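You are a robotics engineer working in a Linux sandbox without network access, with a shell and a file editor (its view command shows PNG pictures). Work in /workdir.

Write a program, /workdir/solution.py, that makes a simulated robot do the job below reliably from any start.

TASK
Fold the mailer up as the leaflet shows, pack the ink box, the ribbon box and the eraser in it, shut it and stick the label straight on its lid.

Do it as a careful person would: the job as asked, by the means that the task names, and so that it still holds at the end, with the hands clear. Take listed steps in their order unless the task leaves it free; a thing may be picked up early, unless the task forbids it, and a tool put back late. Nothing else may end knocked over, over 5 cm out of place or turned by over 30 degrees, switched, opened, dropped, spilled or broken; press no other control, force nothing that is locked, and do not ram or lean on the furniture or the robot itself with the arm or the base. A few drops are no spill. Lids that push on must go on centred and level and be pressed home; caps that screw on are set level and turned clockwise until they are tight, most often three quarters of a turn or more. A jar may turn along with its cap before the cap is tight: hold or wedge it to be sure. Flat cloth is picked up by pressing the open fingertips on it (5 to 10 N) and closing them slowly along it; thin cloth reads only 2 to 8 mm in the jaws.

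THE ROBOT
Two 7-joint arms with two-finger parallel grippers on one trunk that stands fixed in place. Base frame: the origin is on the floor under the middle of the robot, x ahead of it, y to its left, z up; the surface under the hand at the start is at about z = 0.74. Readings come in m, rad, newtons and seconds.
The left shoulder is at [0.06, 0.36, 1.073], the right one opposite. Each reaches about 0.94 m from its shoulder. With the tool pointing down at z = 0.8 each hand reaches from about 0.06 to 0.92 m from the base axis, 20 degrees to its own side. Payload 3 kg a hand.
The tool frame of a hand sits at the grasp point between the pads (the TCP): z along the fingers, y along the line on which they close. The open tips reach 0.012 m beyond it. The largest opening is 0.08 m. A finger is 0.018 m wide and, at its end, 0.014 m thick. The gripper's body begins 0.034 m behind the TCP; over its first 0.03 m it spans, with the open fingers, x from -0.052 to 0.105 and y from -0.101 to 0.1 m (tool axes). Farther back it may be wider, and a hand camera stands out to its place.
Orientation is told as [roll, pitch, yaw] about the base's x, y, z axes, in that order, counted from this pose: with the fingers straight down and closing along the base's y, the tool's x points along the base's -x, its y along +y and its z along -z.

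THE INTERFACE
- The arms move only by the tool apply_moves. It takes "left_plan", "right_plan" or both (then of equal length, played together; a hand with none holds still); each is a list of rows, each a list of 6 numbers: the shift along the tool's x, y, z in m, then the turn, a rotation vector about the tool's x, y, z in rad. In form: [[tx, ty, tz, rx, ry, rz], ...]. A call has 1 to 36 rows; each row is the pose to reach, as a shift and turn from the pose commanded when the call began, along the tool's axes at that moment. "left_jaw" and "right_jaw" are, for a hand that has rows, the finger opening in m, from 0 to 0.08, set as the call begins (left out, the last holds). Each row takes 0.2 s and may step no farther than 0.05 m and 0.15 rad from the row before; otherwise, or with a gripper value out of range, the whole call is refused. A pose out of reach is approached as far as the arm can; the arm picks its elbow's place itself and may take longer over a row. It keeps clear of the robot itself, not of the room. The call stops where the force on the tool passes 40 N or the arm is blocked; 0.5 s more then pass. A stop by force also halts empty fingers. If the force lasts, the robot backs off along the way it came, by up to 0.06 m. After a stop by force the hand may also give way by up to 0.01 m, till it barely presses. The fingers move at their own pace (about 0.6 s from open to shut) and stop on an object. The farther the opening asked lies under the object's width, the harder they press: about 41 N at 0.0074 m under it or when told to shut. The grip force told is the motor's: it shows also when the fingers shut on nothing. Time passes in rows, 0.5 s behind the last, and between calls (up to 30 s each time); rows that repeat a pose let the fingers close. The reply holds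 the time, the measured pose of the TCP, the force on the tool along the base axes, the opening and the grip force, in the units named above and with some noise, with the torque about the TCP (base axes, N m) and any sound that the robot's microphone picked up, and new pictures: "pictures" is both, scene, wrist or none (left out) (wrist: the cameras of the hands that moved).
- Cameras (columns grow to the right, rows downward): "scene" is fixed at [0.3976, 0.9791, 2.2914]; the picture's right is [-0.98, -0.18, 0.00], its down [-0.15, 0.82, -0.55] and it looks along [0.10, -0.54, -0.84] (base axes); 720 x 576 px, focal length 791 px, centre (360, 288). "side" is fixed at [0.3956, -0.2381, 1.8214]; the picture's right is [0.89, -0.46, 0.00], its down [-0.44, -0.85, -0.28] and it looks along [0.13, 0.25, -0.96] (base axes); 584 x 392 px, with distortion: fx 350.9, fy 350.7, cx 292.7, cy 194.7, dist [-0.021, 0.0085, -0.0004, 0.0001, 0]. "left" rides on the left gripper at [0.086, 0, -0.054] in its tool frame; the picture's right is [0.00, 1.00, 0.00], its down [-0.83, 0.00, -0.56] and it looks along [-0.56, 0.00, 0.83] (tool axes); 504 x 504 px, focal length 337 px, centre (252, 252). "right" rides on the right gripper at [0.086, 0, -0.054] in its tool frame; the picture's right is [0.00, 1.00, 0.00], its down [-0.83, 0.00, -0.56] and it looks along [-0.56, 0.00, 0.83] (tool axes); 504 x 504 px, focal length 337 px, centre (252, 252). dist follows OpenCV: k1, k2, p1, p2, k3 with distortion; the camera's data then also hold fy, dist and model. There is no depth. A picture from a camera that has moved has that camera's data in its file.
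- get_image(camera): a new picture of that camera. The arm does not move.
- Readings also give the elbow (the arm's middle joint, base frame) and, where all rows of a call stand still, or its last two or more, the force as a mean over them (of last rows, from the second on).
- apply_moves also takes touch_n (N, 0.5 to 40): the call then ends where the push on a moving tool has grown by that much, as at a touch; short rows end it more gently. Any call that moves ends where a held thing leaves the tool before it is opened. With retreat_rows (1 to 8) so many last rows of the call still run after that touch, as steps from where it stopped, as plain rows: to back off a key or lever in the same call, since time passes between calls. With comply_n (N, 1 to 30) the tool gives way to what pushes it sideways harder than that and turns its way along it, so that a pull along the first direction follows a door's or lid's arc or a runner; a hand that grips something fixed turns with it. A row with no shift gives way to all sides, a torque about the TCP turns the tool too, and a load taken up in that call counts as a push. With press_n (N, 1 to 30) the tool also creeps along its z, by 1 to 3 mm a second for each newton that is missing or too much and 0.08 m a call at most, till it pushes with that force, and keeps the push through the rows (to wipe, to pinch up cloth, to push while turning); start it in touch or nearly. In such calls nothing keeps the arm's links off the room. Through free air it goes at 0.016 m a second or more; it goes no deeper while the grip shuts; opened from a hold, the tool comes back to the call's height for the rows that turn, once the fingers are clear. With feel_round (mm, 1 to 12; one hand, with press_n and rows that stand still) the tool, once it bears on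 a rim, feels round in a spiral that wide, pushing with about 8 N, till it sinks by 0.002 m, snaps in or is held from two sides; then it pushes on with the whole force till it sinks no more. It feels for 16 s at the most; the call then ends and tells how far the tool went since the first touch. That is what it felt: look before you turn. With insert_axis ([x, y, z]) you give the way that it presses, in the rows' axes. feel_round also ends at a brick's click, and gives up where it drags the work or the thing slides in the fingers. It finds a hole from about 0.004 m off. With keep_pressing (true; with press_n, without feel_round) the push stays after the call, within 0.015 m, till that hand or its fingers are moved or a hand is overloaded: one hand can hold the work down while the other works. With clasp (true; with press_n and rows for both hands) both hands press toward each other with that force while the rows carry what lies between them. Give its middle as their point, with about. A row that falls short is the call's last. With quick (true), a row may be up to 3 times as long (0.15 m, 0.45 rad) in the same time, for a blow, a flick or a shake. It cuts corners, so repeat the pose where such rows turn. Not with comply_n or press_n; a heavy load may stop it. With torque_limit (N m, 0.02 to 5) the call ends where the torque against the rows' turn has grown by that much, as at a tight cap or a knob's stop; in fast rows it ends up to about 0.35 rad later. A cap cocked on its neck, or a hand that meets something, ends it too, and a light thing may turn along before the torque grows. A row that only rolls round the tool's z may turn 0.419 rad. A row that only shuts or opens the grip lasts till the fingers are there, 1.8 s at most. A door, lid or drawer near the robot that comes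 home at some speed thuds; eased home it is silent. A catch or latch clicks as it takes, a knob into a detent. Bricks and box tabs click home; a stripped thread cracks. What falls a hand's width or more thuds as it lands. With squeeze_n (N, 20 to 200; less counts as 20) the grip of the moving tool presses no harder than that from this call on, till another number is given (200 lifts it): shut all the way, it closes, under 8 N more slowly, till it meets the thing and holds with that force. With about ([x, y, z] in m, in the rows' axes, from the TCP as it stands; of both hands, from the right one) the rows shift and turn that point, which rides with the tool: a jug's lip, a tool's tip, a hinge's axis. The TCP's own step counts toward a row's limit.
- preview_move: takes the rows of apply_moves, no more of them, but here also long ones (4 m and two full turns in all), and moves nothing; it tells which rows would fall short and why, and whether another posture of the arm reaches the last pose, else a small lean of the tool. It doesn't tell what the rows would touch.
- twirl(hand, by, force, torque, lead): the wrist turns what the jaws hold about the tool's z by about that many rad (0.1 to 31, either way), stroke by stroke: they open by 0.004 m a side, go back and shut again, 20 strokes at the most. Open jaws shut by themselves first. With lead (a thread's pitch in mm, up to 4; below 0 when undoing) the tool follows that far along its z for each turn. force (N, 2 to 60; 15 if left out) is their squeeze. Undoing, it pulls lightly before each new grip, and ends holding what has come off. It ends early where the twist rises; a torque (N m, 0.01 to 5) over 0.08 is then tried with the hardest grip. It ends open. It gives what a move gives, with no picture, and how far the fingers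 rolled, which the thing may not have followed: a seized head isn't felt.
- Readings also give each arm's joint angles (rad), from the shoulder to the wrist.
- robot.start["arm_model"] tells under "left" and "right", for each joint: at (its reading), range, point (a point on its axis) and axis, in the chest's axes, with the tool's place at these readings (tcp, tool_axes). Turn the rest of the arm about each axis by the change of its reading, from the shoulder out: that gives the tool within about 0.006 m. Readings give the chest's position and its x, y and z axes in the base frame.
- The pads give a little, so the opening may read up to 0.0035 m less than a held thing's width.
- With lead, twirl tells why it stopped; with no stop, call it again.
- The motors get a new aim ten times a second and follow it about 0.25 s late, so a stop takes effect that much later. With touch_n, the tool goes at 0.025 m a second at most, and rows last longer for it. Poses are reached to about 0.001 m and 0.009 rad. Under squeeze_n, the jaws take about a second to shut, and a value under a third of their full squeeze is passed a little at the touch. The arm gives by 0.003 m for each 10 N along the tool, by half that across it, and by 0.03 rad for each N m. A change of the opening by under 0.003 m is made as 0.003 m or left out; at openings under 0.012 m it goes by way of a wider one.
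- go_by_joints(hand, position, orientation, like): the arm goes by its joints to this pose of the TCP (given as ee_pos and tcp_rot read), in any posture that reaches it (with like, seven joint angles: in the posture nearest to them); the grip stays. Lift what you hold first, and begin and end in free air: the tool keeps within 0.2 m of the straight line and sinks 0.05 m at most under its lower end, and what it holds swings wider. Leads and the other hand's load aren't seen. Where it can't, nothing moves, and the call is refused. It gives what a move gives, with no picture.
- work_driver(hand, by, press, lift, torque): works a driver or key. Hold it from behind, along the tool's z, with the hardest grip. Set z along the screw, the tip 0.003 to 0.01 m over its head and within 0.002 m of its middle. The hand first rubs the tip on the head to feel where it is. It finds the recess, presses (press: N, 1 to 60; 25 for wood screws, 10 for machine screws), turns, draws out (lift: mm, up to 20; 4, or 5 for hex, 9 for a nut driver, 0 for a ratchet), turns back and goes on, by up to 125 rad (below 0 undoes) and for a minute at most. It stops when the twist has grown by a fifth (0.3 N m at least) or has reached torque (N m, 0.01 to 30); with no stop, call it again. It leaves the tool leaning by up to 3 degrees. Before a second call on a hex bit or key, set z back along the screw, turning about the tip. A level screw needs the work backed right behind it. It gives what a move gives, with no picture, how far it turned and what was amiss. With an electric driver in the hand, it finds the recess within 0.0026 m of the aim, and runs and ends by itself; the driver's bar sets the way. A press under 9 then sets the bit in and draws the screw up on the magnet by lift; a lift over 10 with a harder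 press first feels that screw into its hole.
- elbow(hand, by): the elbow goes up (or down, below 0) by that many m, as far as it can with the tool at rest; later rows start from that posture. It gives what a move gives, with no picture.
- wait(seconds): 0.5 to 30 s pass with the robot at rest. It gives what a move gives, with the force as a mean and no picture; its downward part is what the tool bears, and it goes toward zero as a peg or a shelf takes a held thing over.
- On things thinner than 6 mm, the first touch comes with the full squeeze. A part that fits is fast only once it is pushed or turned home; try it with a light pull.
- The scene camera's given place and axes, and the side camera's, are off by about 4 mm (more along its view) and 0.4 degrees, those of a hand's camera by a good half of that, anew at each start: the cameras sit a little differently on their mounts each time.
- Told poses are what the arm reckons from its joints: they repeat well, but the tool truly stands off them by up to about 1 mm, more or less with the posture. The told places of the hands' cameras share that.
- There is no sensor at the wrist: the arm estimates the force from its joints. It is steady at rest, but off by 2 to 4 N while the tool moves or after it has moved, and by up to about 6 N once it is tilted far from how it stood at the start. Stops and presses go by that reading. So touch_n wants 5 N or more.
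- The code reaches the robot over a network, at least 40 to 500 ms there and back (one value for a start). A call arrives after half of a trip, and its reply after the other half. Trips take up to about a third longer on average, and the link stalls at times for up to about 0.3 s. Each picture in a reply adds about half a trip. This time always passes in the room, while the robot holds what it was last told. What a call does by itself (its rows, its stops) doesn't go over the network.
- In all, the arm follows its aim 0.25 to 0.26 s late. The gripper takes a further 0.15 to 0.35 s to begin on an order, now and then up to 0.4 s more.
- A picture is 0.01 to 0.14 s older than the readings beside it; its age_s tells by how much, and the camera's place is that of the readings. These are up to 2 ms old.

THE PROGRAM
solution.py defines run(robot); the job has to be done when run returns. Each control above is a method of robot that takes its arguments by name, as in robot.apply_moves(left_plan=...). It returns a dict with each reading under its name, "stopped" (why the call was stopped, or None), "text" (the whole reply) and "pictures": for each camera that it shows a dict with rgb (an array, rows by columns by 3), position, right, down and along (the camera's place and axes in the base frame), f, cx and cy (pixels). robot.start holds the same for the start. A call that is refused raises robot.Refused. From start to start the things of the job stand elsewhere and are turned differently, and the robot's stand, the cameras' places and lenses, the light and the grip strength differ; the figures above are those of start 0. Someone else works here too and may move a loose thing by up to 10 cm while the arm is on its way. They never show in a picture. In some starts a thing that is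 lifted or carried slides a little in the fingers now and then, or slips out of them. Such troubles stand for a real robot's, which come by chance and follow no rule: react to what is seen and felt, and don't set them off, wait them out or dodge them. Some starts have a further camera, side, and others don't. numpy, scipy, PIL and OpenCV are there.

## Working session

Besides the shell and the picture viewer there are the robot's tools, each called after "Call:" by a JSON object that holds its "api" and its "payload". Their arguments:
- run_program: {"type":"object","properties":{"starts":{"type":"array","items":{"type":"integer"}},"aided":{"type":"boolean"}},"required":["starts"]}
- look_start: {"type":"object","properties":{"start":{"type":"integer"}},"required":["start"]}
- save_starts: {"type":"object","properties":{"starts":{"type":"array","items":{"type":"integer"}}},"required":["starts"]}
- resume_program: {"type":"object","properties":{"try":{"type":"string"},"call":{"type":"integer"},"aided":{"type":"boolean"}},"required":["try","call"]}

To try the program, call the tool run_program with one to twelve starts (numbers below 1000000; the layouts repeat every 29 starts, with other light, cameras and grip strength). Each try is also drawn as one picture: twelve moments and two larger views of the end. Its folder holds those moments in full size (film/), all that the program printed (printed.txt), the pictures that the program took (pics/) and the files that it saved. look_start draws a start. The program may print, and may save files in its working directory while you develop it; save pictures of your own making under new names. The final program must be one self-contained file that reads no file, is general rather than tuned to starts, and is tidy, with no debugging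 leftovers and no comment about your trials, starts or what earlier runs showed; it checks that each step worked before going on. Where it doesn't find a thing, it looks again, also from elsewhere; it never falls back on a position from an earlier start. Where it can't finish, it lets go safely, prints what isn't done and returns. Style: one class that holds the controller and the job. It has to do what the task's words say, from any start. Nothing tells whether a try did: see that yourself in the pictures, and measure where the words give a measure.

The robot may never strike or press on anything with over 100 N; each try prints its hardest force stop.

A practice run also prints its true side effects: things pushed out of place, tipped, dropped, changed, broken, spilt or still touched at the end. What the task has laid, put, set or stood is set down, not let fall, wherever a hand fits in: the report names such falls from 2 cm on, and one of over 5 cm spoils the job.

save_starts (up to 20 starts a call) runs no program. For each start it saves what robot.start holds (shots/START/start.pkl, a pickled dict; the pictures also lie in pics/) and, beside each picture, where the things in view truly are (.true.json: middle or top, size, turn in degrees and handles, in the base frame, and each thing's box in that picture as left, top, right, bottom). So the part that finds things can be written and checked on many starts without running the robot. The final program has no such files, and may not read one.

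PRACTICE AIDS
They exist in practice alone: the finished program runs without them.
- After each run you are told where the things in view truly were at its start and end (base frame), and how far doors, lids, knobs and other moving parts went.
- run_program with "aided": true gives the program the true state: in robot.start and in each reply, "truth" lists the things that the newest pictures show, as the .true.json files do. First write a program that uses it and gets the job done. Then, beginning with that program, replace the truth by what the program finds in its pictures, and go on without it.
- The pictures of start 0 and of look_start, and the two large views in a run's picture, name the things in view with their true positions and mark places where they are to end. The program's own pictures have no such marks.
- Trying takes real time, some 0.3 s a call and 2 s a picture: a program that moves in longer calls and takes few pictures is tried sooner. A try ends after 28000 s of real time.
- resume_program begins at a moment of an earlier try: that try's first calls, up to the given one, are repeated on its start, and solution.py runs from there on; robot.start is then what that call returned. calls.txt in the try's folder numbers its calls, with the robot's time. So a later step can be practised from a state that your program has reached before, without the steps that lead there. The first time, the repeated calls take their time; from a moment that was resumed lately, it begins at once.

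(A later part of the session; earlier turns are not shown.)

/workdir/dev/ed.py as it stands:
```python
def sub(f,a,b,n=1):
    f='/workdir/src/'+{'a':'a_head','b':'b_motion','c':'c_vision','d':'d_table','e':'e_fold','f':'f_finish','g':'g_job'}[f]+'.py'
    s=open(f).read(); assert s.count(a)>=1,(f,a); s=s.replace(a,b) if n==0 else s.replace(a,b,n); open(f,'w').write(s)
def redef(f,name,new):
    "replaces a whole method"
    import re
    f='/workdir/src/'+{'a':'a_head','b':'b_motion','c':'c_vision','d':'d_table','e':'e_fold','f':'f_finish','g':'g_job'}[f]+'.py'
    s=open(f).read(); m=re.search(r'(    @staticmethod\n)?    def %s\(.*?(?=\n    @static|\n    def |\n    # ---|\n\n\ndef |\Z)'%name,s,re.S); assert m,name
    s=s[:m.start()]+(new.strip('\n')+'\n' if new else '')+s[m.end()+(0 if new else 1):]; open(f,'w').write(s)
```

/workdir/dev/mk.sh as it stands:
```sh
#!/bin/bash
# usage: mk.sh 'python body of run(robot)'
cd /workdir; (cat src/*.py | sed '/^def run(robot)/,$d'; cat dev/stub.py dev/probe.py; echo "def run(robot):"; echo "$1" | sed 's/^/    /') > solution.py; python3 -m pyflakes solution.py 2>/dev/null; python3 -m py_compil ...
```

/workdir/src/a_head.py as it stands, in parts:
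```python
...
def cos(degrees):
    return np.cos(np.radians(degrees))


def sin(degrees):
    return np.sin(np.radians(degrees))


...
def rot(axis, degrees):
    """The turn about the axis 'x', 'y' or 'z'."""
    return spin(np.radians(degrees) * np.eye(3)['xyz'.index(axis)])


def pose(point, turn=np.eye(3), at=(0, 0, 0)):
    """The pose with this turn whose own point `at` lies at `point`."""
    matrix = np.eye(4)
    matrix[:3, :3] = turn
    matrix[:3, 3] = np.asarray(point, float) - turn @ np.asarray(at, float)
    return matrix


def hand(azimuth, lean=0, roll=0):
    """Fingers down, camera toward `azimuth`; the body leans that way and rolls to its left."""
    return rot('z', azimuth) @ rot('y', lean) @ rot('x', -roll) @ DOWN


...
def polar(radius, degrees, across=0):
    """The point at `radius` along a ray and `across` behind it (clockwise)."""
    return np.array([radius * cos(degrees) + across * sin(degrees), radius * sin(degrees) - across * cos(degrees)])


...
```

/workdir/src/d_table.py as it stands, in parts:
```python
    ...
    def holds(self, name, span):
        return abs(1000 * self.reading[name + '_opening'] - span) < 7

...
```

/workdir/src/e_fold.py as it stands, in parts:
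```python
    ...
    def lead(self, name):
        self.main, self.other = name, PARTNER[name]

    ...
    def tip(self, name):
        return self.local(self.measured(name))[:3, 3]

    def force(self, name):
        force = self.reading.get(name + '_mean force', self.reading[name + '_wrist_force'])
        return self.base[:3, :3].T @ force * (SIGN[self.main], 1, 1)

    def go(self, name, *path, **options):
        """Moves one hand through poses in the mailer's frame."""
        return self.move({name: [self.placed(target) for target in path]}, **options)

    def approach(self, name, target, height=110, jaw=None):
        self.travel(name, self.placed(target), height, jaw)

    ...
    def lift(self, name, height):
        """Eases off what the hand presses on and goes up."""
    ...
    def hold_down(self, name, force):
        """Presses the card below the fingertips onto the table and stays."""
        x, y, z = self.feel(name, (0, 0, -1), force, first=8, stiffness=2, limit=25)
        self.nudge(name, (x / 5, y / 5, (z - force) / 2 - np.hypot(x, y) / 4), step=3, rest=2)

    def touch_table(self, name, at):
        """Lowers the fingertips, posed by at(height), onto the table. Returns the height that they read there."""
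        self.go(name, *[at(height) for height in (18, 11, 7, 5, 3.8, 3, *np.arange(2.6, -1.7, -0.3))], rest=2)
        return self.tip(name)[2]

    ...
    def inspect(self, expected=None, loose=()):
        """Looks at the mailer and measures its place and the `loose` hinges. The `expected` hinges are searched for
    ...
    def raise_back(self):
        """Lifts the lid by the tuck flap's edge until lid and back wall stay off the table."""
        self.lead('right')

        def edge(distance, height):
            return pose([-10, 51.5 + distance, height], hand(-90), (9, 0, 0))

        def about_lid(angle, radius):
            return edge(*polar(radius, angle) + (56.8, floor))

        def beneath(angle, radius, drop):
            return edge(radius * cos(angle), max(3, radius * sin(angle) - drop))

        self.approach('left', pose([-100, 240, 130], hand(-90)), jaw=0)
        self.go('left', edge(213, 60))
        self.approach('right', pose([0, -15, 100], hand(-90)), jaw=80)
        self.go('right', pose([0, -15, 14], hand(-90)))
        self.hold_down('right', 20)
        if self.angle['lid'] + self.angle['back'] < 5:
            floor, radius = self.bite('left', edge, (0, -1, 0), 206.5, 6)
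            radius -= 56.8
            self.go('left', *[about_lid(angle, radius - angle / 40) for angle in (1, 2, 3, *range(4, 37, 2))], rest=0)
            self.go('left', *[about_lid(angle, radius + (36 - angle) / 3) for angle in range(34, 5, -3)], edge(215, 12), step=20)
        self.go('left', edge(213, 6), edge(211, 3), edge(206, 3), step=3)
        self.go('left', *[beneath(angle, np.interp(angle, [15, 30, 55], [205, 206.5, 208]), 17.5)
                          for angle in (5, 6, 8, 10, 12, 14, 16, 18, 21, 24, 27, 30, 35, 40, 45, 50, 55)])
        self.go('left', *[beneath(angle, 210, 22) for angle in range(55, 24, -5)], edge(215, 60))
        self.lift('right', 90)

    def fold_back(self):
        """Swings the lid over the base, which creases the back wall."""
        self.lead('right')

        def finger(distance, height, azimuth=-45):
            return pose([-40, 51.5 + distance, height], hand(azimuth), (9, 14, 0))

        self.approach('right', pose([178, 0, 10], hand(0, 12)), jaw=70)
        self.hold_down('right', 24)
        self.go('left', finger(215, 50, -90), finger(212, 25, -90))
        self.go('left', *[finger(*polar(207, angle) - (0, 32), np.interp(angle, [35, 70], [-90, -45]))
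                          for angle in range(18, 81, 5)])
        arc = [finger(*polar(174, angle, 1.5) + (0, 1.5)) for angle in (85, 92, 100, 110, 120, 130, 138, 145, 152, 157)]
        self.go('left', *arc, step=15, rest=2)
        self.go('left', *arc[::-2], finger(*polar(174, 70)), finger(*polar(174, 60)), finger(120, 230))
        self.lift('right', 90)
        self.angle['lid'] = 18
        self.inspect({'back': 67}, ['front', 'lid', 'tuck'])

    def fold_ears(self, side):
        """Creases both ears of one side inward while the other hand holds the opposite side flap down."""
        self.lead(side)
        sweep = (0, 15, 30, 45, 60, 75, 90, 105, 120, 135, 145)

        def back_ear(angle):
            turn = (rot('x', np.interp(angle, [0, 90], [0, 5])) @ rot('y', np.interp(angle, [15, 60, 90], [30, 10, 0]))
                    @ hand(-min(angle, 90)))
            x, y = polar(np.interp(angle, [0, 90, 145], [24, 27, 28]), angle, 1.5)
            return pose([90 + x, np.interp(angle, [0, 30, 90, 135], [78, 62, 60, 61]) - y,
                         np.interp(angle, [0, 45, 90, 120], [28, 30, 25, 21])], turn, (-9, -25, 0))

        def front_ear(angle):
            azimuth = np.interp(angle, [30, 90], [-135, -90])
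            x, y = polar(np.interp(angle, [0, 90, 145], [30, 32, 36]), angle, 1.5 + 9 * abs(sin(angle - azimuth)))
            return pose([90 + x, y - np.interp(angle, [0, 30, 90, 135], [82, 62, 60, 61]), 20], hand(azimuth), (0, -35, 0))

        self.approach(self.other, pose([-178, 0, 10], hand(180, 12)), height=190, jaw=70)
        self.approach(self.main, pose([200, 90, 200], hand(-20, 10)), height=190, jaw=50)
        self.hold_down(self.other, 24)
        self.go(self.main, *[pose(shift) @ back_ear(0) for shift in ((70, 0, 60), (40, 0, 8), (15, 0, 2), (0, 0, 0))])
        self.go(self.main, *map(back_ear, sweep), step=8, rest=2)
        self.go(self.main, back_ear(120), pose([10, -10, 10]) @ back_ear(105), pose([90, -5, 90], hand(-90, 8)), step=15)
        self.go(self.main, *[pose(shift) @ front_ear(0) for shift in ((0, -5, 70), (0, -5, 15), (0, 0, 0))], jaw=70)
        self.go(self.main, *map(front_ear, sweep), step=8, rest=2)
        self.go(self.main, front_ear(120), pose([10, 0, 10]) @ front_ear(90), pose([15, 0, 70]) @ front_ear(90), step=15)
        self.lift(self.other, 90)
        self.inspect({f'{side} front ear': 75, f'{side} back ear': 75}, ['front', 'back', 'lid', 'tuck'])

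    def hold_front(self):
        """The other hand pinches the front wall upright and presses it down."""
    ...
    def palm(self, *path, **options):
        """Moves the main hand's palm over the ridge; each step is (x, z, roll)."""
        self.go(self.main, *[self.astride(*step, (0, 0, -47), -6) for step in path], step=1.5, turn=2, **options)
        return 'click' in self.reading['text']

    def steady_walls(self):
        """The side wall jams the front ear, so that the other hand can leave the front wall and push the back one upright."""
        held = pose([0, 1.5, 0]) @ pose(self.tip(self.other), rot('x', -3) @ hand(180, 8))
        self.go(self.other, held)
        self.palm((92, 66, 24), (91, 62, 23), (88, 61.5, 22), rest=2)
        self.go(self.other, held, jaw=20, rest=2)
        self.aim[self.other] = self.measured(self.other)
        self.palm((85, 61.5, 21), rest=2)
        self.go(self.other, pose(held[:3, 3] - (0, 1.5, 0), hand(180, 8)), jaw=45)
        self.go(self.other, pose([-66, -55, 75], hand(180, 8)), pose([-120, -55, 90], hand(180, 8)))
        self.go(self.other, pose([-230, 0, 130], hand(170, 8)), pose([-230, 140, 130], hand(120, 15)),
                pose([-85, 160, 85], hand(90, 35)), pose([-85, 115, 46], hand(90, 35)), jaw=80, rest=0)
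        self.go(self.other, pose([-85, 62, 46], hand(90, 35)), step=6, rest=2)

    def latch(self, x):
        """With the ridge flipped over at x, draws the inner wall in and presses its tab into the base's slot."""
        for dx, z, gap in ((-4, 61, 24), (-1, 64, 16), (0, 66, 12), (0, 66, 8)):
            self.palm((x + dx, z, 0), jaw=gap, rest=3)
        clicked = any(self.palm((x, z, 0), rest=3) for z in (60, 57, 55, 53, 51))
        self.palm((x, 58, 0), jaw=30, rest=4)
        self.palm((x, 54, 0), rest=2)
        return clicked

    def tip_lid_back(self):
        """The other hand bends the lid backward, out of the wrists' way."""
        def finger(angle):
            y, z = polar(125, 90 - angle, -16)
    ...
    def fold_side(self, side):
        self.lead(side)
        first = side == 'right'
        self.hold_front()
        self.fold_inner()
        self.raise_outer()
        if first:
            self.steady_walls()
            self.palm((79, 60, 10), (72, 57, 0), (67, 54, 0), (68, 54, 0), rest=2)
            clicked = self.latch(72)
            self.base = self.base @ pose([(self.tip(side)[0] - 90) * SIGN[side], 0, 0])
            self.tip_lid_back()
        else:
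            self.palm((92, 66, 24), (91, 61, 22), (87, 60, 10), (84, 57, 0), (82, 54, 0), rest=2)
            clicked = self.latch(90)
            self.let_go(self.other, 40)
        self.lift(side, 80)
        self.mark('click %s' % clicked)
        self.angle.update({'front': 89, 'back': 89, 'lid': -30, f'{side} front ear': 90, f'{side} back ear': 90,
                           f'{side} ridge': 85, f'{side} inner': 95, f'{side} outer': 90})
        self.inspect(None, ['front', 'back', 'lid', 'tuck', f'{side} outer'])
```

```bash
cd /workdir && cut -c1-200 runs/029_start16/printed.txt | tail -14; cut -c1-170 runs/046_start16/printed.txt | tail -8;  cut -c1-170 runs/047_start16/printed.txt | tail -8
```

```text
[14] bite z0.9 u54.8 r51.7 [  56 -122    1] [ 1 -8  1] M(1,1,1 y-85 t0)  
[15] 36 [  56 -113   30] [ 3 -8 -2] M(1,2,1 y-85 t0) F=30 
[16] off [  55 -138   32] [ 0  0 -1] M(1,2,1 y-85 t0) F=10 
[18] 65 [ 55 -85  39] [ 1 -5  2] M(1,3,1 y-85 t0) F=59 
[19] front [ 54 -37  16] [ 2 -1 22] M(1,3,1 y-85 t0) F=142 Lfe=-15 Rfe=-15 
[22] !! [ 53 -33  13] [ 2  0 10] M(0,5,1 y-84 t0) F=149 Lfe=-41 Rfe=-41 STOP in row 3 (right hand): the force on the tool passed its limit at 43 N (the readings are from
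clock: 304.1
left_ee_pos: [0.3998, 0.0439, 0.7749]
left_tcp_rot: [0.016, -0.134, -1.479]
left_wrist_  -0.297, 1.3179]
right joints allow a turn about the tool's z of: [0.873, -4.887]
chest position: [-0.0003, 0.0001, 1.073]
chest axes: [[1.0, 0.0, 0.0003], [0.0, 1.0, -0.0002], [-0.0003, 0.0002, 1.0]]
[11] open [92  4 19] [-16   0   5] M(5,2,2 y-85 t1) F=88 Lbe=74 Lfe=76 Rbe=89 Rfe=89 Ri=113 Ro=89 Rt=47  q -0.5 0.3 0.8 ez 1.32
[7] 6 0 [79  7 18] [14 -4 29] M(-3,5,1 y-83 t0) B=61 F=89 Lbe=74 Lfe=76 Lo=1 Rbe=91 Rfe=90 Ri=103 Ro=90 Rt=49  q -0.5 0.3 0.9 ez 1.31
[8] up [76  5 19] [2 3 6] M(-3,5,1 y-83 t0) B=61 F=89 Lbe=74 Lfe=76 Lo=1 Rbe=91 Rfe=89 Ri=101 Ro=90 Rt=48  q -0.5 0.3 0.9 ez 1.31
[9] 28 29.6 [78  4 19] [-6  2  5] M(-2,4,1 y-83 t0) B=61 F=89 Lbe=74 Lfe=76 Rbe=90 Rfe=89 Ri=110 Ro=89 Rt=45  q -0.5 0.3 0.9 ez 1.32
[10] 18 23.8 [83  3 19] [-7  0  6] M(-0,3,1 y-84 t0) B=61 F=89 Lbe=74 Lfe=76 Rbe=90 Rfe=89 Ri=115 Ro=90 Rt=45  q -0.5 0.3 0.8 ez 1.32
[11] 12 23.4 [84  3 19] [-11   0   6] M(1,3,1 y-84 t0) B=61 F=89 Lbe=74 Lfe=76 Rbe=89 Rfe=89 Ri=115 Ro=90 Rt=45  q -0.5 0.3 0.8 ez 1.32
[12] 9 22.6 [85  3 19] [-11   0   4] M(2,3,1 y-84 t0) B=61 F=89 Lbe=74 Lfe=76 Rbe=89 Rfe=89 Ri=118 Ro=90 Rt=43  q -0.5 0.3 0.8 ez 1.32
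[]
[13] open [88  2 20] [-8  1  0] M(3,3,1 y-85 t0) B=62 F=89 Lbe=74 Lfe=76 Rbe=89 Rfe=89 Ri=115 Ro=89 Rt=43  q -0.5 0.3 0.8 ez 1.32
```

```bash
cd /workdir && cat > dev/probe.py <<'E'
def p1(self):
    self.lead('right')
    def face(angle):
        distance,height=polar(46, angle, 1.5)
        return pose([-30, -51.5 - distance, 1.5+height], hand(-90, 20), (-9, 0, 0))
    self.approach('right', pose([178, 0, 10], hand(0, 12)), height=190, jaw=70)
    self.approach('left', pose([-30,-110,100],hand(-90,20)), height=190, jaw=0)
    self.hold_down('right', 22)
    self.go('left',face(45))
    self.go('left',*map(face,range(50,136,5)),step=10)
    for a in (142,148,154,160,165): self.go('left',face(a),step=2,rest=2)
    self.go('left',*map(face,range(160,59,-10)),pose([-30,-110,100],hand(-90,20)))
    self.lift('right',90)
    self.inspect({'front':86,'left front ear':-30,'right front ear':-30},['back','lid','tuck'])
E
dev/mk.sh 'dev(robot,[p1],check=True,resume=("085_start16",198))'
```

```text
(no output)
```

Call:
{"api": "resume_program", "payload": {"try": "085_start16", "call": 198, "aided": true}}

```text
start 16: the program ran to its end; ended at 357 s after 35 calls; force stops 0; side effects: none; picture: runs/086_start16/film.png
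truly, at the start (base frame, m): mailer middle [0.454, -0.014, 0.741], turned -85.0 degrees; ink box middle [0.584, 0.256, 0.749], turned -146.0 degrees; mailer inside top [0.458, -0.014, 0.743], turned -85.0 degrees; ribbon box middle [0.611, 0.391, 0.748], turned 67.0 degrees; eraser middle [0.57, -0.343, 0.748], turned -16.0 degrees; label middle [0.652, -0.262, 0.799], turned -79.0 degrees; label feeder middle [0.689, -0.254, 0.775], turned -79.0 degrees; mailer right lid wing middle [0.621, -0.103, 0.741], turned to 0.0 degrees (shut 90.0, open 0.0); mailer right back ear middle [0.542, -0.12, 0.741], turned to 0.0 degrees (shut 90.0, open 0.0); mailer right inner wall middle [0.469, -0.198, 0.741], turned to -0.0 degrees (shut 90.0, open 0.0); mailer left lid wing middle [0.604, 0.101, 0.741], turned to 0.0 degrees (shut 90.0, open 0.0); mailer right wall top middle [0.467, -0.168, 0.741], turned to -0.0 degrees (shut 90.0, open 0.0); leaflet middle [0.882, -0.057, 0.873], turned -95.0 degrees; mailer left back ear middle [0.523, 0.104, 0.741], turned to 0.0 degrees (shut 90.0, open 0.0); mailer right outer wall middle [0.464, -0.136, 0.741], turned to -0.0 degrees (shut 90.0, open 0.0); mailer left inner wall middle [0.439, 0.17, 0.741], turned to -0.0 degrees (shut 90.0, open 0.0)
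truly, at the end (base frame, m): mailer middle [0.474, 0.06, 0.742], turned -90.0 degrees; ink box middle [0.669, 0.289, 0.749], turned -146.0 degrees; mailer inside top [0.478, 0.06, 0.743], turned -90.0 degrees; ribbon box middle [0.611, 0.391, 0.748], turned 67.0 degrees; eraser middle [0.57, -0.343, 0.748], turned -16.0 degrees; label middle [0.652, -0.262, 0.799], turned -79.0 degrees; mailer right lid wing middle [0.577, -0.043, 0.834], turned to 0.0 degrees (shut 90.0, open 0.0); mailer left lid wing middle [0.577, 0.163, 0.834], turned to 0.0 degrees (shut 90.0, open 0.0); mailer tuck flap middle [0.6, 0.06, 0.904], turned to 1.4 degrees (shut 90.0, open 0.0); mailer lid middle [0.577, 0.06, 0.834], turned to 19.4 degrees (shut 90.0, open 0.0); mailer right back ear middle [0.542, -0.052, 0.763], turned to 0.1 degrees (shut 90.0, open 0.0); mailer left back ear middle [0.542, 0.173, 0.763], turned to 0.0 degrees (shut 90.0, open 0.0); mailer left front ear middle [0.414, 0.171, 0.768], turned to -19.8 degrees (shut 90.0, open 0.0); mailer right front ear middle [0.414, -0.051, 0.768], turned to -19.8 degrees (shut 90.0, open 0.0); mailer right wall top middle [0.474, -0.094, 0.742], turned to -0.5 degrees (shut 90.0, open 0.0); mailer left wall top middle [0.474, 0.214, 0.742], turned to 0.1 degrees (shut 90.0, open 0.0)
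truly, parts that move: mailer right lid wing turns from 90 (shut) to 0 (open) degrees: 0 at the start, 0 to 0 on the way, 0 at the end; mailer right back ear turns from 90 (shut) to 0 (open) degrees: 0 at the start, 0 to 0.1 on the way, 0.1 at the end; mailer right inner wall turns from 90 (shut) to 0 (open) degrees: -0 at the start, -0.1 to 0.6 on the way, 0.4 at the end; mailer left lid wing turns from 90 (shut) to 0 (open) degrees: 0 at the start, 0 to 0 on the way, 0 at the end; mailer right wall top turns from 90 (shut) to 0 (open) degrees: -0 at the start, -0.6 to -0 on the way, -0.5 at the end; mailer left back ear turns from 90 (shut) to 0 (open) degrees: 0 at the start, 0 to 0.1 on the way, 0 at the end; mailer right outer wall turns from 90 (shut) to 0 (open) degrees: -0 at the start, -0 to 0.3 on the way, 0 at the end; mailer left inner wall turns from 90 (shut) to 0 (open) degrees: -0 at the start, -0 to -0 on the way, -0 at the end
[233] 357s inspect 0.91 back=52 lid=19 tuck=2 front=89 Lfe=-21 Rfe=-20 |  M(-0,-1,2 y-0 t0) Lfe=-20 lid=19 Rfe=-20 tuck=1
[233] 357s p1  M(-0,-1,2 y-0 t0) Lfe=-20 lid=19 Rfe=-20 tuck=1
```

```bash
cd /workdir && cat > dev/lg.sh <<'E'
#!/bin/bash
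# usage: lg.sh run_glob from to
f=$(ls -d /workdir/runs/$1* | head -1)/log.txt
awk -F'[][]' -v a=${2:-0} -v b=${3:-9999} '$2>=a && $2<=b' $f | sed -E 's/ q[-0-9.,]+//g; s/dev\.//; s/^\[([0-9]+)\] [0-9]+s/\1/; s/ y-?0 t0\)/)/; s/ [LR][bf]e=7[4-8]//g; s/the arm would meet the other arm/arm/; s/stopped in //; s/the force on the tool passed its limit//' | cut -c1-${4:-160}
E
chmod +x dev/lg.sh; dev/lg.sh 086 205
```

```text
205 travel.straighten L(-102.8,-109.7,189.7) F(0,-1,2) o0.0 M(-0,-1,2) back=52 front=66 lid=20
207 approach.travel L(-30.0,-109.6,99.8) F(1,-3,1) o0.0 M(-0,-1,2) back=52 front=66
208 feel.nudge R(177.9,0.6,5.5) F(2,-4,12) o69.8 M(-0,-1,2 y1 t0) back=52 front=66
209 feel.nudge R(177.9,0.7,5.3) F(4,-8,24) o69.8 M(-0,-1,2 y1 t0) back=52 front=66
210 hold_down.nudge R(177.9,0.7,5.3) F(2,-3,25) o69.8 M(-0,-1,2 y1 t0) back=52 front=66
212 p1 L(-30.3,-93.8,30.2) F(-1,-1,2) o0.0 M(-0,-1,2 y1 t0) front=66
214 p1 L(-30.3,-29.2,32.8) F(-0,-4,5) o0.0 M(-0,1,1) back=52 front=133
215 p1 L(-30.1,-25.4,29.9) F(-2,-6,8) o0.0 M(-0,1,1) back=52 front=138 Lfe=-4 Rfe=-4
216 p1 L(-30.2,-23.6,27.6) F(-3,-7,14) o0.0 M(-0,1,1) back=52 front=142 Lfe=-11 Rfe=-11
217 p1 L(-30.1,-21.3,25.1) F(-4,-9,17) o0.0 M(-0,1,1) back=52 front=146 Lfe=-20 Rfe=-20
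218 p1 L(-30.0,-19.6,22.7) F(-5,-10,24) o0.0 M(-0,1,1) back=52 front=150 Lfe=-29 Rfe=-29
219 p1 L(-29.9,-18.4,20.1) F(-6,-11,26) o0.0 M(-0,1,1) back=52 front=153 Lfe=-42 Rfe=-42
221 p1 L(-30.2,-110.4,100.7) F(1,-1,1) o0.0 M(-0,1,2) back=52 front=88 Lfe=-20 Rfe=-20
223 p1.lift R(178.1,1.1,7.7) F(1,-1,-0) o69.8 M(-0,2,2) back=52 front=88 Lfe=-20 Rfe=-20
225 lift.settle R(177.1,0.9,94.6) F(-1,-0,-2) o69.8 M(-0,2,2) front=88 Lfe=-20 Rfe=-20
227 watch.travel L(-143.6,40.1,246.9) F(1,-2,1) o80.0 M(-0,2,2) front=88 lid=19 Rfe=-20 tuck=1
228 travel.straighten L(-143.7,39.9,246.4) F(1,0,-1) o80.0 M(-0,2,2) front=88 lid=19 Rfe=-20 tuck=1
229 watch.travel L(-145.4,40.2,246.0) F(1,-1,-1) o80.0 M(-0,2,2) front=88 lid=19 Rfe=-20 tuck=1
231 watch.travel R(144.3,40.7,246.3) F(0,0,0) o80.0 M(-0,2,2) Lfe=-20 lid=19 Rfe=-20 tuck=1
232 watch.travel R(144.3,40.6,246.4) F(0,0,1) o80.0 M(-0,2,2) Lfe=-20 lid=19 Rfe=-20 tuck=1
233 watch.look L(-145.1,40.1,246.1) F(1,-2,0) o80.0 R(144.3,40.6,246.3) F(0,0,1) o80.0 M(-0,2,2) Lfe=-20 lid=19 Rfe=-20 tuck=1
```

```bash
cd /workdir && dev/lg.sh 085 130 192 | grep -v "travel\|feel" | sed 's/front=66//'; dev/lg.sh 085 205 227 | grep -v "travel\|feel"| sed 's/front=66//'; grep -h "B=" runs/03[5-7]_*/printed.txt | tail -9 | cut -c1-120
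```

```text
133 raise_back L(-10.3,273.0,59.7) F(-0,-2,1) o0.0 M(0,-2,1) 
142 raise_back R(-0.0,-14.3,14.7) F(1,1,1) o80.0 M(0,-2,1)  MARGIN<24 row 1: arm/4
148 hold_down.nudge R(-0.7,-14.1,3.8) F(4,-1,22) o80.0 M(-1,-1,1) 
150 bite.touch_table L(-10.4,273.7,0.3) F(0,-2,3) o0.0 M(-1,-1,1) 
151 bite.touch_table L(-10.4,273.7,0.3) F(0,-2,3) o0.0 M(-1,-1,1) 
152 raise_back.bite L(-10.5,273.3,0.3) F(1,-1,-1) o0.0 M(-1,-1,1) 
153 raise_back.bite L(-10.5,269.9,0.2) F(0,-1,-1) o0.0 M(-1,-1,1) 
157 raise_back L(-11.3,239.1,89.8) F(-1,7,4) o0.0 M(-1,-2,1) back=2  lid=30 tuck=8
159 raise_back L(-11.0,275.0,11.8) F(0,-0,-1) o0.0 M(-1,-2,1)  lid=8
161 raise_back L(-10.6,265.7,3.4) F(0,-1,0) o0.0 M(-1,-2,1)  lid=8
163 raise_back L(-10.5,179.7,152.9) F(1,0,1) o0.0 M(-1,-2,1) back=28  lid=33 tuck=4
165 raise_back L(-11.1,275.2,59.7) F(1,-2,-0) o0.0 M(-1,-2,1) back=9  lid=13 tuck=1
167 raise_back.lift R(-1.7,-14.0,7.1) F(1,1,0) o80.0 M(-1,-2,3 y-0 t2) back=9  lid=13 tuck=1
170 lift.settle R(-1.2,-14.1,94.3) F(1,1,0) o80.0 M(-1,-1,10 y-0 t9) back=9  lid=13 tuck=1 MARGIN<12 row 5: arm/7
178 hold_down.nudge R(177.9,0.7,5.2) F(2,-5,29) o69.8 M(-1,-2,2) lid=12 tuck=1
180 fold_back L(-26.9,271.5,25.2) F(1,-1,-0) o0.0 M(-1,-2,2)  lid=12 tuck=1
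182 fold_back L(-36.9,110.4,170.5) F(-3,0,1) o0.0 M(-1,-2,2) back=47 lid=41 tuck=4
184 fold_back L(-36.4,-89.2,78.1) F(1,0,1) o0.0 M(-1,-2,1)  lid=36 tuck=3
185 fold_back L(-36.7,-92.9,71.8) F(0,-1,-0) o0.0 M(-1,-2,1)  lid=35 tuck=3
187 fold_back L(-37.0,187.2,229.8) F(1,-0,-0) o0.0 M(-1,-2,2)  lid=20 tuck=2
189 fold_back.lift R(178.3,0.5,8.7) F(0,1,1) o69.8 M(-1,-2,2)  lid=20 tuck=2
191 lift.settle R(178.5,0.9,96.3) F(0,1,-0) o69.8 M(-1,-2,2)  lid=20 tuck=2
208 hold_down.nudge R(177.9,0.4,5.1) F(2,-3,28) o69.8 M(-0,-1,2) back=52 
210 fold_ears L(-121.9,53.6,23.4) F(-1,-2,1) o49.9 M(-0,-1,2) Lbe=2
212 fold_ears L(-43.3,33.2,20.2) F(-1,-2,2) o49.9 M(-0,-1,1) back=60  Lbe=145 lid=18
213 fold_ears L(-43.6,33.3,20.3) F(-1,-2,2) o49.9 M(-0,-1,1) back=59  Lbe=145 lid=18
215 fold_ears L(-89.8,-6.0,90.0) F(1,0,1) o49.9 M(-0,-1,2)
217 fold_ears L(-95.9,-66.0,19.1) F(-0,-1,-0) o69.8 M(-0,-1,2) 
219 fold_ears L(-30.9,-33.5,20.0) F(-0,0,2) o69.8 M(-0,-1,2) back=59 front=64 Lfe=147
221 fold_ears L(-72.2,-28.8,90.2) F(0,-2,-1) o69.8 M(-0,-1,2) front=62
223 fold_ears.lift R(177.9,0.3,7.3) F(2,0,-1) o69.8 M(-0,-1,2) front=62
225 lift.settle R(177.1,0.1,94.7) F(-1,-0,-3) o69.8 M(-0,-1,2) front=62
[13] 28 [-11 252  73] [ 0 10  3] M(-1,-0,1 y-84 t0) B=8 F=66 lid=15 tuck=8 
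[14] 36 [-11 240  91] [-1  8  5] M(-1,-0,1 y-84 t0) B=4 F=66 lid=28 tuck=9 
[17] 12 [-10 262  27] [ 0  2 -1] M(-1,-0,1 y-84 t0) B=2 F=66 lid=13 tuck=1 
[18] 21 [-10 253  57] [ 2  1 -1] M(-1,-0,1 y-84 t0) B=7 F=66 lid=18 tuck=2 
[19] 35 [-10 230 102] [1 2 0] M(-1,-0,1 y-84 t0) B=14 F=66 lid=26 tuck=4 
[20] 55 [-10 181 153] [ 1  1 -1] M(-1,-0,1 y-84 t0) B=29 F=66 lid=32 tuck=5 
[21] off [-10 276  61] [ 1 -2  0] M(-1,-0,1 y-84 t0) B=9 F=66 lid=12 tuck=1 
[28] 80 [-37 111 171] [0 1 1] M(-1,-2,2 y-84 t0) B=49 lid=38 tuck=5 
[29] 110 [-36  10 166] [0 0 1] M(-1,-2,2 y-84 t0) B=82 lid=37 tuck=4 
```

```bash
cd /workdir/dev && python3 - <<'E'
from ed import *
sub('e',"return pose([-10, 51.5 + distance, height], hand(-90), (9, 0, 0))","return pose([-25, 51.5 + distance, height], hand(-90), (9, 0, 0))")
sub('e',"pose([0, -15, 100], hand(-90)), jaw=80)\n        self.go('right', pose([0, -15, 14], hand(-90)))","pose([22, -15, 100], hand(-90)), jaw=80)\n        self.go('right', pose([22, -15, 14], hand(-90)))")
sub('e',"    def fold_ears(self, side):",'''    def crease_front(self):
        """Presses the front wall almost flat on the base, so that it will stand upright by itself."""
        self.lead('right')

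        def face(angle):
            distance, height = polar(46, angle, 1.5)
            return pose([-30, -51.5 - distance, 1.5 + height], hand(-90, 20), (-9, 0, 0))

        above = pose([-30, -110, 100], hand(-90, 20))
        self.approach('left', above, height=190, jaw=0)
        self.hold_flap()
        self.go('left', *map(face, range(45, 141, 5)), step=10, rest=2)
        for angle in (148, 154, 158, 161, 164, 167):
            self.go('left', face(angle), step=2, rest=2)
            if self.tip('left')[2] < 22 or np.linalg.norm(self.force('left')) > 30:
                break
        self.go('left', *map(face, range(150, 59, -10)), above)
        self.lift('right', 90)
        self.inspect({'front': 86, 'left front ear': -20, 'right front ear': -20}, ['back', 'lid', 'tuck'])

    def fold_ears(self, side):''')
sub('e',"""        self.approach('right', pose([178, 0, 10], hand(0, 12)), jaw=70)
        self.hold_down('right', 24)
""","""        self.hold_flap('right')
""")
sub('e',"        self.hold_flap()\n","        self.hold_flap('right')\n")
sub('e',"    def touch_table(",'''    def hold_flap(self, name):
        """Holds the blank down by the flat side flap on the hand's own side."""
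        sign = 1 if name == self.main else -1
        self.approach(name, pose([178 * sign, 0, 10], hand(90 - 90 * sign, 12)), jaw=70)
        self.hold_down(name, 21)

    def touch_table(''')
redef('e','fold_ears','''
    def fold_ears(self, side):
        """Creases both ears of one side inward while the other hand holds the opposite side flap down."""
        self.lead(side)
        sweep = (0, 15, 30, 45, 60, 75, 90, 105, 120, 135, 145)

        def back_ear(angle):
            turn = (rot('x', np.interp(angle, [0, 90], [0, 5])) @ rot('y', np.interp(angle, [15, 60, 90], [30, 10, 0]))
                    @ hand(-min(angle, 90)))
            x, y = polar(np.interp(angle, [0, 90, 145], [24, 27, 28]), angle, 1.5)
            start = max(78, 60 + 40 * cos(self.angle['back']))
            return pose([90 + x, np.interp(angle, [0, 30, 90, 135], [start, 62, 60, 61]) - y,
                         np.interp(angle, [0, 45, 90, 120], [28, 30, 25, 21])], turn, (-9, -25, 0))

        def front_ear(angle):
            azimuth = np.interp(angle, [30, 90], [-135, -90])
            x, y = polar(np.interp(angle, [0, 90, 145], [30, 32, 36]), angle, 1.5 + 9 * abs(sin(angle - azimuth)))
            return pose([90 + x, y - 54, 20], hand(azimuth), (0, -35, 0))

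        self.approach(self.main, pose([200, 90, 200], hand(-20, 10)), height=190, jaw=50)
        self.hold_flap(self.other)
        self.go(self.main, *[pose(shift) @ back_ear(0) for shift in ((70, 0, 60), (40, 0, 8), (15, 0, 2), (0, 0, 0))])
        self.go(self.main, *map(back_ear, sweep), step=8, rest=2)
        self.go(self.main, back_ear(120), pose([10, -10, 10]) @ back_ear(105), pose([90, -5, 90], hand(-90, 8)), step=15)
        self.go(self.main, *[pose(shift) @ front_ear(-15) for shift in ((0, -14, 70), (0, -14, 15), (0, -14, 0))], jaw=70)
        self.go(self.main, *map(front_ear, (-15, *sweep)), step=8, rest=2)
        self.go(self.main, front_ear(120), pose([10, 0, 10]) @ front_ear(90), pose([15, 0, 70]) @ front_ear(90), step=15)
        self.lift(self.other, 90)
        self.inspect({f'{side} front ear': 75, f'{side} back ear': 75}, ['front', 'back', 'lid', 'tuck'])
''')
redef('e','steady_walls','''
    def steady_back(self):
        """The main hand keeps the mailer down while the other one leaves the front wall and pushes the back wall upright."""
        self.palm((92, 66, 24), (91, 62, 23), rest=2)
        self.go(self.other, pose([-66, -51.5, 24], hand(180, 8)), jaw=30, rest=4)
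        self.go(self.other, pose([-66, -55, 75], hand(180, 8)), pose([-120, -55, 90], hand(180, 8)))
        self.go(self.other, pose([-230, 0, 130], hand(170, 8)), pose([-230, 140, 130], hand(120, 15)),
                pose([-85, 160, 85], hand(90, 35)), pose([-85, 115, 46], hand(90, 35)), jaw=80, rest=0)
        self.go(self.other, pose([-85, 62, 46], hand(90, 35)), step=6, rest=2)
''')
sub('e',"""            self.steady_walls()
            self.palm((79, 60, 10),""","""            self.steady_back()
            self.palm((85, 61.5, 21), (79, 60, 10),""")
redef('e','latch','''
    def latch(self, x):
        """With the ridge flipped over at x, draws the inner wall in and presses its tab into the base's slot."""
        for dx, z, gap in ((-4, 61, 24), (-1, 64, 16), (0, 66, 12), (0, 66, 8)):
            self.palm((x + dx, z, 0), jaw=gap, rest=3)
        if not self.holds(self.main, 9):
            raise RuntimeError('the side wall did not fold over the ears')
        clicked = any(self.palm((x, z, 0), rest=3) for z in (60, 57, 55, 53, 51))
        self.palm((x, 58, 0), jaw=30, rest=4)
        self.palm((x, 54, 0), rest=2)
        return clicked
''')
E
cd ..; : > dev/probe.py; dev/mk.sh 'dev(robot,["fold_ears(\"left\")","fold_ears(\"right\")","fold_side(\"right\")","fold_side(\"left\")"],check=True,resume=("086_start16",233))'
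```

```text
(no output)
```

Call:
{"api": "resume_program", "payload": {"try": "086_start16", "call": 233, "aided": true}}

```text
start 16: the program ran to its end; ended at 473 s after 86 calls; force stops 1, the hardest at 40 N; side effects: mo box front is still touched; picture: runs/087_start16/film.png
truly, at the start (base frame, m): mailer middle [0.454, -0.014, 0.741], turned -85.0 degrees; ink box middle [0.584, 0.256, 0.749], turned -146.0 degrees; mailer inside top [0.458, -0.014, 0.743], turned -85.0 degrees; ribbon box middle [0.611, 0.391, 0.748], turned 67.0 degrees; eraser middle [0.57, -0.343, 0.748], turned -16.0 degrees; label middle [0.652, -0.262, 0.799], turned -79.0 degrees; label feeder middle [0.689, -0.254, 0.775], turned -79.0 degrees; mailer right lid wing middle [0.621, -0.103, 0.741], turned to 0.0 degrees (shut 90.0, open 0.0); mailer right back ear middle [0.542, -0.12, 0.741], turned to 0.0 degrees (shut 90.0, open 0.0); mailer right inner wall middle [0.469, -0.198, 0.741], turned to -0.0 degrees (shut 90.0, open 0.0); mailer left lid wing middle [0.604, 0.101, 0.741], turned to 0.0 degrees (shut 90.0, open 0.0); mailer right wall top middle [0.467, -0.168, 0.741], turned to -0.0 degrees (shut 90.0, open 0.0); leaflet middle [0.882, -0.057, 0.873], turned -95.0 degrees; mailer left back ear middle [0.523, 0.104, 0.741], turned to 0.0 degrees (shut 90.0, open 0.0); mailer right outer wall middle [0.464, -0.136, 0.741], turned to -0.0 degrees (shut 90.0, open 0.0); mailer left inner wall middle [0.439, 0.17, 0.741], turned to -0.0 degrees (shut 90.0, open 0.0)
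truly, at the end (base frame, m): mailer middle [0.476, 0.061, 0.742], turned -90.0 degrees; ink box middle [0.669, 0.289, 0.749], turned -146.0 degrees; mailer inside top [0.48, 0.061, 0.743], turned -90.0 degrees; ribbon box middle [0.611, 0.391, 0.748], turned 67.0 degrees; eraser middle [0.57, -0.343, 0.748], turned -16.0 degrees; label middle [0.652, -0.262, 0.799], turned -79.0 degrees; mailer left front ear middle [0.446, 0.157, 0.769], turned to 74.1 degrees (shut 90.0, open 0.0); mailer right inner wall middle [0.476, -0.124, 0.742], turned to 0.3 degrees (shut 90.0, open 0.0); mailer front wall middle [0.425, 0.061, 0.77], turned to 89.8 degrees (shut 90.0, open 0.0); mailer left outer wall middle [0.476, 0.183, 0.742], turned to 0.1 degrees (shut 90.0, open 0.0); mailer right wall top middle [0.476, -0.093, 0.742], turned to -0.4 degrees (shut 90.0, open 0.0); mailer left back ear middle [0.523, 0.156, 0.776], turned to 77.1 degrees (shut 90.0, open 0.0); mailer left wall top middle [0.476, 0.215, 0.742], turned to -0.5 degrees (shut 90.0, open 0.0); mailer right outer wall middle [0.476, -0.061, 0.742], turned to 0.1 degrees (shut 90.0, open 0.0); mailer left inner wall middle [0.476, 0.246, 0.742], turned to 0.5 degrees (shut 90.0, open 0.0); mailer back wall middle [0.542, 0.061, 0.766], turned to 59.0 degrees (shut 90.0, open 0.0)
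truly, parts that move: mailer right lid wing turns from 90 (shut) to 0 (open) degrees: 0 at the start, 0 to 0 on the way, -0 at the end; mailer right back ear turns from 90 (shut) to 0 (open) degrees: 0 at the start, 0 to 147.5 on the way, 77.9 at the end; mailer right inner wall turns from 90 (shut) to 0 (open) degrees: -0 at the start, -0 to 0.6 on the way, 0.3 at the end; mailer left lid wing turns from 90 (shut) to 0 (open) degrees: 0 at the start, 0 to 0 on the way, 0 at the end; mailer right wall top turns from 90 (shut) to 0 (open) degrees: -0 at the start, -0.6 to -0 on the way, -0.4 at the end; mailer left back ear turns from 90 (shut) to 0 (open) degrees: 0 at the start, 0 to 145.6 on the way, 77.1 at the end; mailer right outer wall turns from 90 (shut) to 0 (open) degrees: -0 at the start, -0 to 0.1 on the way, 0.1 at the end; mailer left inner wall turns from 90 (shut) to 0 (open) degrees: -0 at the start, -0 to 0.5 on the way, 0.5 at the end
[268] 407s inspect 0.93 front=83 back=59 lid=17 tuck=2 Lfe=77 Lbe=80 |  M(-0,-1,1 y0 t0) Lbe=77 Lfe=74 lid=18 Rfe=-20 tuck=1
[268] 407s fold_ears("left")  M(-0,-1,1 y0 t0) Lbe=77 Lfe=74 lid=18 Rfe=-20 tuck=1
[303] 455s inspect 0.94 front=84 back=61 lid=17 tuck=2 Rfe=73 Rbe=77 |  M(0,-1,2 y0 t0) Lbe=77 Lfe=74 lid=18 Rbe=78 Rfe=75 tuck=1
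[303] 455s fold_ears("right")  M(0,-1,2 y0 t0) Lbe=77 Lfe=74 lid=18 Rbe=78 Rfe=75 tuck=1
FAILED fold_side("right") stopped in row 14 (right hand): the force on the tool passed its limit at 40 N (the readings are from after the stop); the commanded pose is now the measured one
[319] 473s fail  M(-1,1,2 y0 t0) back=59 front=90 Lbe=77 Lfe=74 STOP stopped in row 14 (right hand): the force on the tool passed its limit at 40 N (the readings are from after th
```

```bash
cd /workdir && for r in 067 068 069 070 071 072; do echo "== $r"; sed -E 's/ (F|B|Lbe|Lfe|Rbe|Rfe|Li|Ri|Lo|Ro|Lt|Rt)=-?[0-9]+//g; s/ q .*//' runs/${r}_*/printed.txt | grep '^\[' | cut -c1-125 | tail -22; done
```

```text
== 067
[1] behind [-97 153 102] [ 1 -2 -1] M(0,2,2 y-85 t0) lid=-36 tuck=-1 
[2] stop [-97  91 102] [ 2 -1 -1] M(-1,0,2 y-84 t0) Lw=6 lid=-11 
[3] 80 [-80  52 102] [ 0 -3 -1] M(1,3,2 y-85 t0) B~91 Lw=85 lid=-14 
[4] 110 [-69  52 102] [-1 -2 -1] M(0,3,2 y-85 t0) B~91 Lw=101 lid=-18 
[5] in [-63  43 101] [-1  0  1] M(1,2,3 y-85 t1) B~91 Lw=134 lid=-5 
[6] flat 5.1 [-63  52 102] [-2 -3  3] M(0,2,3 y-85 t1) B~91 Lw=172 lid=-2 
[8] behind [ 14 102 196] [0 1 0] M(5,8,3 y-81 t2) Lw=172 lid=-4 tuck=-1 
[9] 90 [ 14  48 161] [1 4 8] M(-1,4,3 y-86 t1) Lw=172 lid=4 tuck=85 
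[10] 110 [ 14  47 150] [1 2 5] M(1,4,3 y-83 t1) Lw=172 tuck=112 
[11] down [ 14  42 137] [1 4 7] M(2,6,3 y-83 t1) Lw=172 lid=1 tuck=132 
[13] flat 16.4 [ 15  47 133] [0 2 2] M(2,4,3 y-83 t1) Lw=172 tuck=153 
[14] rel [ 15  43 218] [-1  1 -2] M(4,7,3 y-81 t1) Lw=172 lid=-2 tuck=86 
[15] !! [150 103 109] [-2 -2  4] M(4,7,3 y-81 t1) Lw=172 lid=-2 tuck=86 STOP in row 15 (right hand): the force on the tool pa
== 068
[1] moved [-62  52 102] [ 2 -3  2] M(5,7,3 y-81 t1) Lw=172 lid=-2 tuck=86 
[2] behind [ 97 103 103] [ 1 -1  0] M(5,7,3 y-81 t1) Lw=172 Rw=1 lid=-2 tuck=86 
[3] stop [ 97  92 103] [4 1 1] M(4,4,3 y-83 t1) Lw=172 Rw=4 lid=-3 tuck=86 
[4] 80 [ 82  53 102] [8 1 1] M(-4,-4,3 y-89 t1) B~92 Lw=172 Rw=67 lid=-4 tuck=86 
[5] 110 [ 69  52 102] [5 0 0] M(4,6,3 y-83 t2) B~92 Lw=172 Rw=113 lid=-3 
[6] in [ 64  42 103] [ 6  1 -1] M(3,4,3 y-84 t2) B~92 Lw=172 Rw=138 lid=-3 tuck=86 
[7] flat 8.2 [ 63  52 103] [4 1 0] M(4,4,3 y-84 t2) B~92 Lw=172 Rw=169 lid=-3 tuck=86 
[8] rel [135  51 132] [1 0 0] M(6,8,3 y-81 t2) Lw=172 Rw=89 lid=-3 tuck=86 
== 069
[2] rel [-134   53  132] [ 1 -3  1] M(9,10,1 y-82 t0) Lw=104 Rw=89 lid=-9 tuck=86 
[3] free [-209   -1  179] [ 0 -1  1] M(0,0,1 y-82 t0) Lw=104 Rw=89 tuck=86 
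[4] !! [ 44  37 152] [ 1  0 -2] M(-1,-8,1 y-82 t0) Lw=104 Rw=89 lid=-18 tuck=86 STOP in row 11 (right hand): the force on the
== 070
[1] over [ 45  26 124] [ 1  1 -2] M(-1,20,1 y-82 t0) Lw=103 Rw=89 lid=6 tuck=86 
[2] 20 [ 45   1 100] [-1  2  2] M(-1,13,1 y-84 t0) Lw=103 Rw=89 lid=29 tuck=86 
[3] 30 [44 -6 97] [0 0 3] M(-1,8,1 y-85 t0) Lw=103 Rw=89 lid=32 tuck=86 
[4] 40 [ 45 -13  93] [0 1 4] M(-2,3,1 y-86 t0) Lw=103 Rw=89 lid=36 tuck=86 
[5] 50 [44 -8 89] [ 5 -2 22] M(-1,4,7 y-86 t6) Lw=103 Rw=89 lid=45 tuck=85 
[6] 58 [45 -2 86] [ 7  2 28] M(-1,5,13 y-86 t13) Lw=103 Rw=89 lid=54 tuck=85 
[7] 64 [44  0 85] [ 7  4 30] M(-2,5,15 y-86 t16) Lw=103 Rw=89 lid=58 tuck=84 
[8] 70 [44  3 83] [ 6  8 30] M(-2,6,18 y-86 t19) Lw=103 Rw=89 lid=62 tuck=84 
[9] 74 [44  5 81] [ 5 10 30] M(-2,7,21 y-86 t22) Lw=103 Rw=89 lid=65 tuck=84 
[11] !! [-57 -13 109] [ 0 -4  4] M(-1,12,22 y-90 t24) B~61 Lw=103 Rw=89 lid=72 tuck=90 STOP in row 9 (left hand): the force o
== 071
[1] !! [ 27  47 158] [0 1 0] M(5,7,1 y-80 t0) Lw=172 Rw=89 lid=-3 tuck=97 STOP in row 36 (right hand): the force on the tool 
== 072
[1] V [ 30  43 122] [1 1 2] M(4,7,3 y-81 t1) Lw=172 Rw=89 tuck=140 
[2] rel [-134   53  132] [ 1 -2  1] M(5,8,1 y-82 t0) Lw=159 Rw=89 lid=-1 tuck=139 
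[3] free [ 30  43 122] [1 0 2] M(5,9,1 y-84 t0) Lw=158 Rw=89 tuck=138 
[4] 10 140 g36 [ 29  27 114] [1 1 5] M(2,-0,1 y-84 t0) Lw=158 Rw=89 lid=6 tuck=137 
[5] 20 140 g36 [ 30  18 109] [1 1 2] M(3,-4,1 y-84 t0) Lw=158 Rw=89 lid=12 tuck=137 
[6] 30 138 g38 [ 30   9 104] [1 4 6] M(2,-5,1 y-84 t0) Lw=157 Rw=89 lid=20 tuck=136 
[7] 40 135 g40 [30  2 99] [ 4  4 12] M(3,-4,1 y-84 t0) Lw=147 Rw=89 lid=26 tuck=128 
[8] 48 132 g42 [29 -3 96] [ 4  2 20] M(3,-4,2 y-84 t0) Lw=142 Rw=89 lid=31 tuck=125 
[9] 55 130 g46 [29 -5 86] [ 1  3 13] M(1,4,1 y-84 t0) Lw=107 Rw=89 lid=43 tuck=116 
[10] 60 129 g48 [29 -5 84] [ 4  0 21] M(1,4,2 y-84 t0) Lw=107 Rw=89 lid=45 tuck=116 
[11] 64 128 g52 [28 -6 77] [ 3 -2 18] M(2,6,2 y-84 t1) Lw=106 Rw=89 lid=54 tuck=116 
[15] L [-65   0  90] [2 0 2]  Lw=103 Rw=89 lid=68 tuck=113 
[17] R up [169 -22 172] [ 1  1 -1]  Lw=103 Rw=89 lid=68 tuck=103 
[18] 80 [-65 -10  80] [ 0 -1  2]  Lw=103 Rw=89 lid=76 tuck=101 
[19] 70 [-65 -10  70] [ 1 -2  3]  Lw=103 Rw=89 lid=83 tuck=96 
[20] 64 [-65 -10  64] [ 0 -3  4]  Lw=103 Rw=89 lid=87 tuck=92 
[21] 61 [-65 -10  61] [ 0 -3  4]  Lw=103 Rw=89 lid=90 tuck=90 
[22] 58 [-65 -10  59] [-1 -4  8]  Lw=103 Rw=89 lid=92 tuck=88 
[23] 55 [-65 -10  59] [-3 -6 17]  Lw=103 Rw=89 lid=92 tuck=88 
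[24] up [-65 -10 130] [ 0 -1  0]  Lw=103 Rw=89 lid=91 tuck=88 
[25] w [-65 -10 130] [ 0 -1  0]  Lw=103 Rw=89 lid=91 tuck=88 
```

```bash
cd /workdir && ls tmp | head -40; python3 -c "
from PIL import Image
im=Image.open('runs/082_start16/film/'+sorted(__import__('os').listdir('runs/082_start16/film'))[-1]); print(im.size)"
```

```text
a.png
b.png
geo.py
m0.png
m12.png
m18.png
m24.png
m6.png
probe.py
t.py
(640, 400)
```

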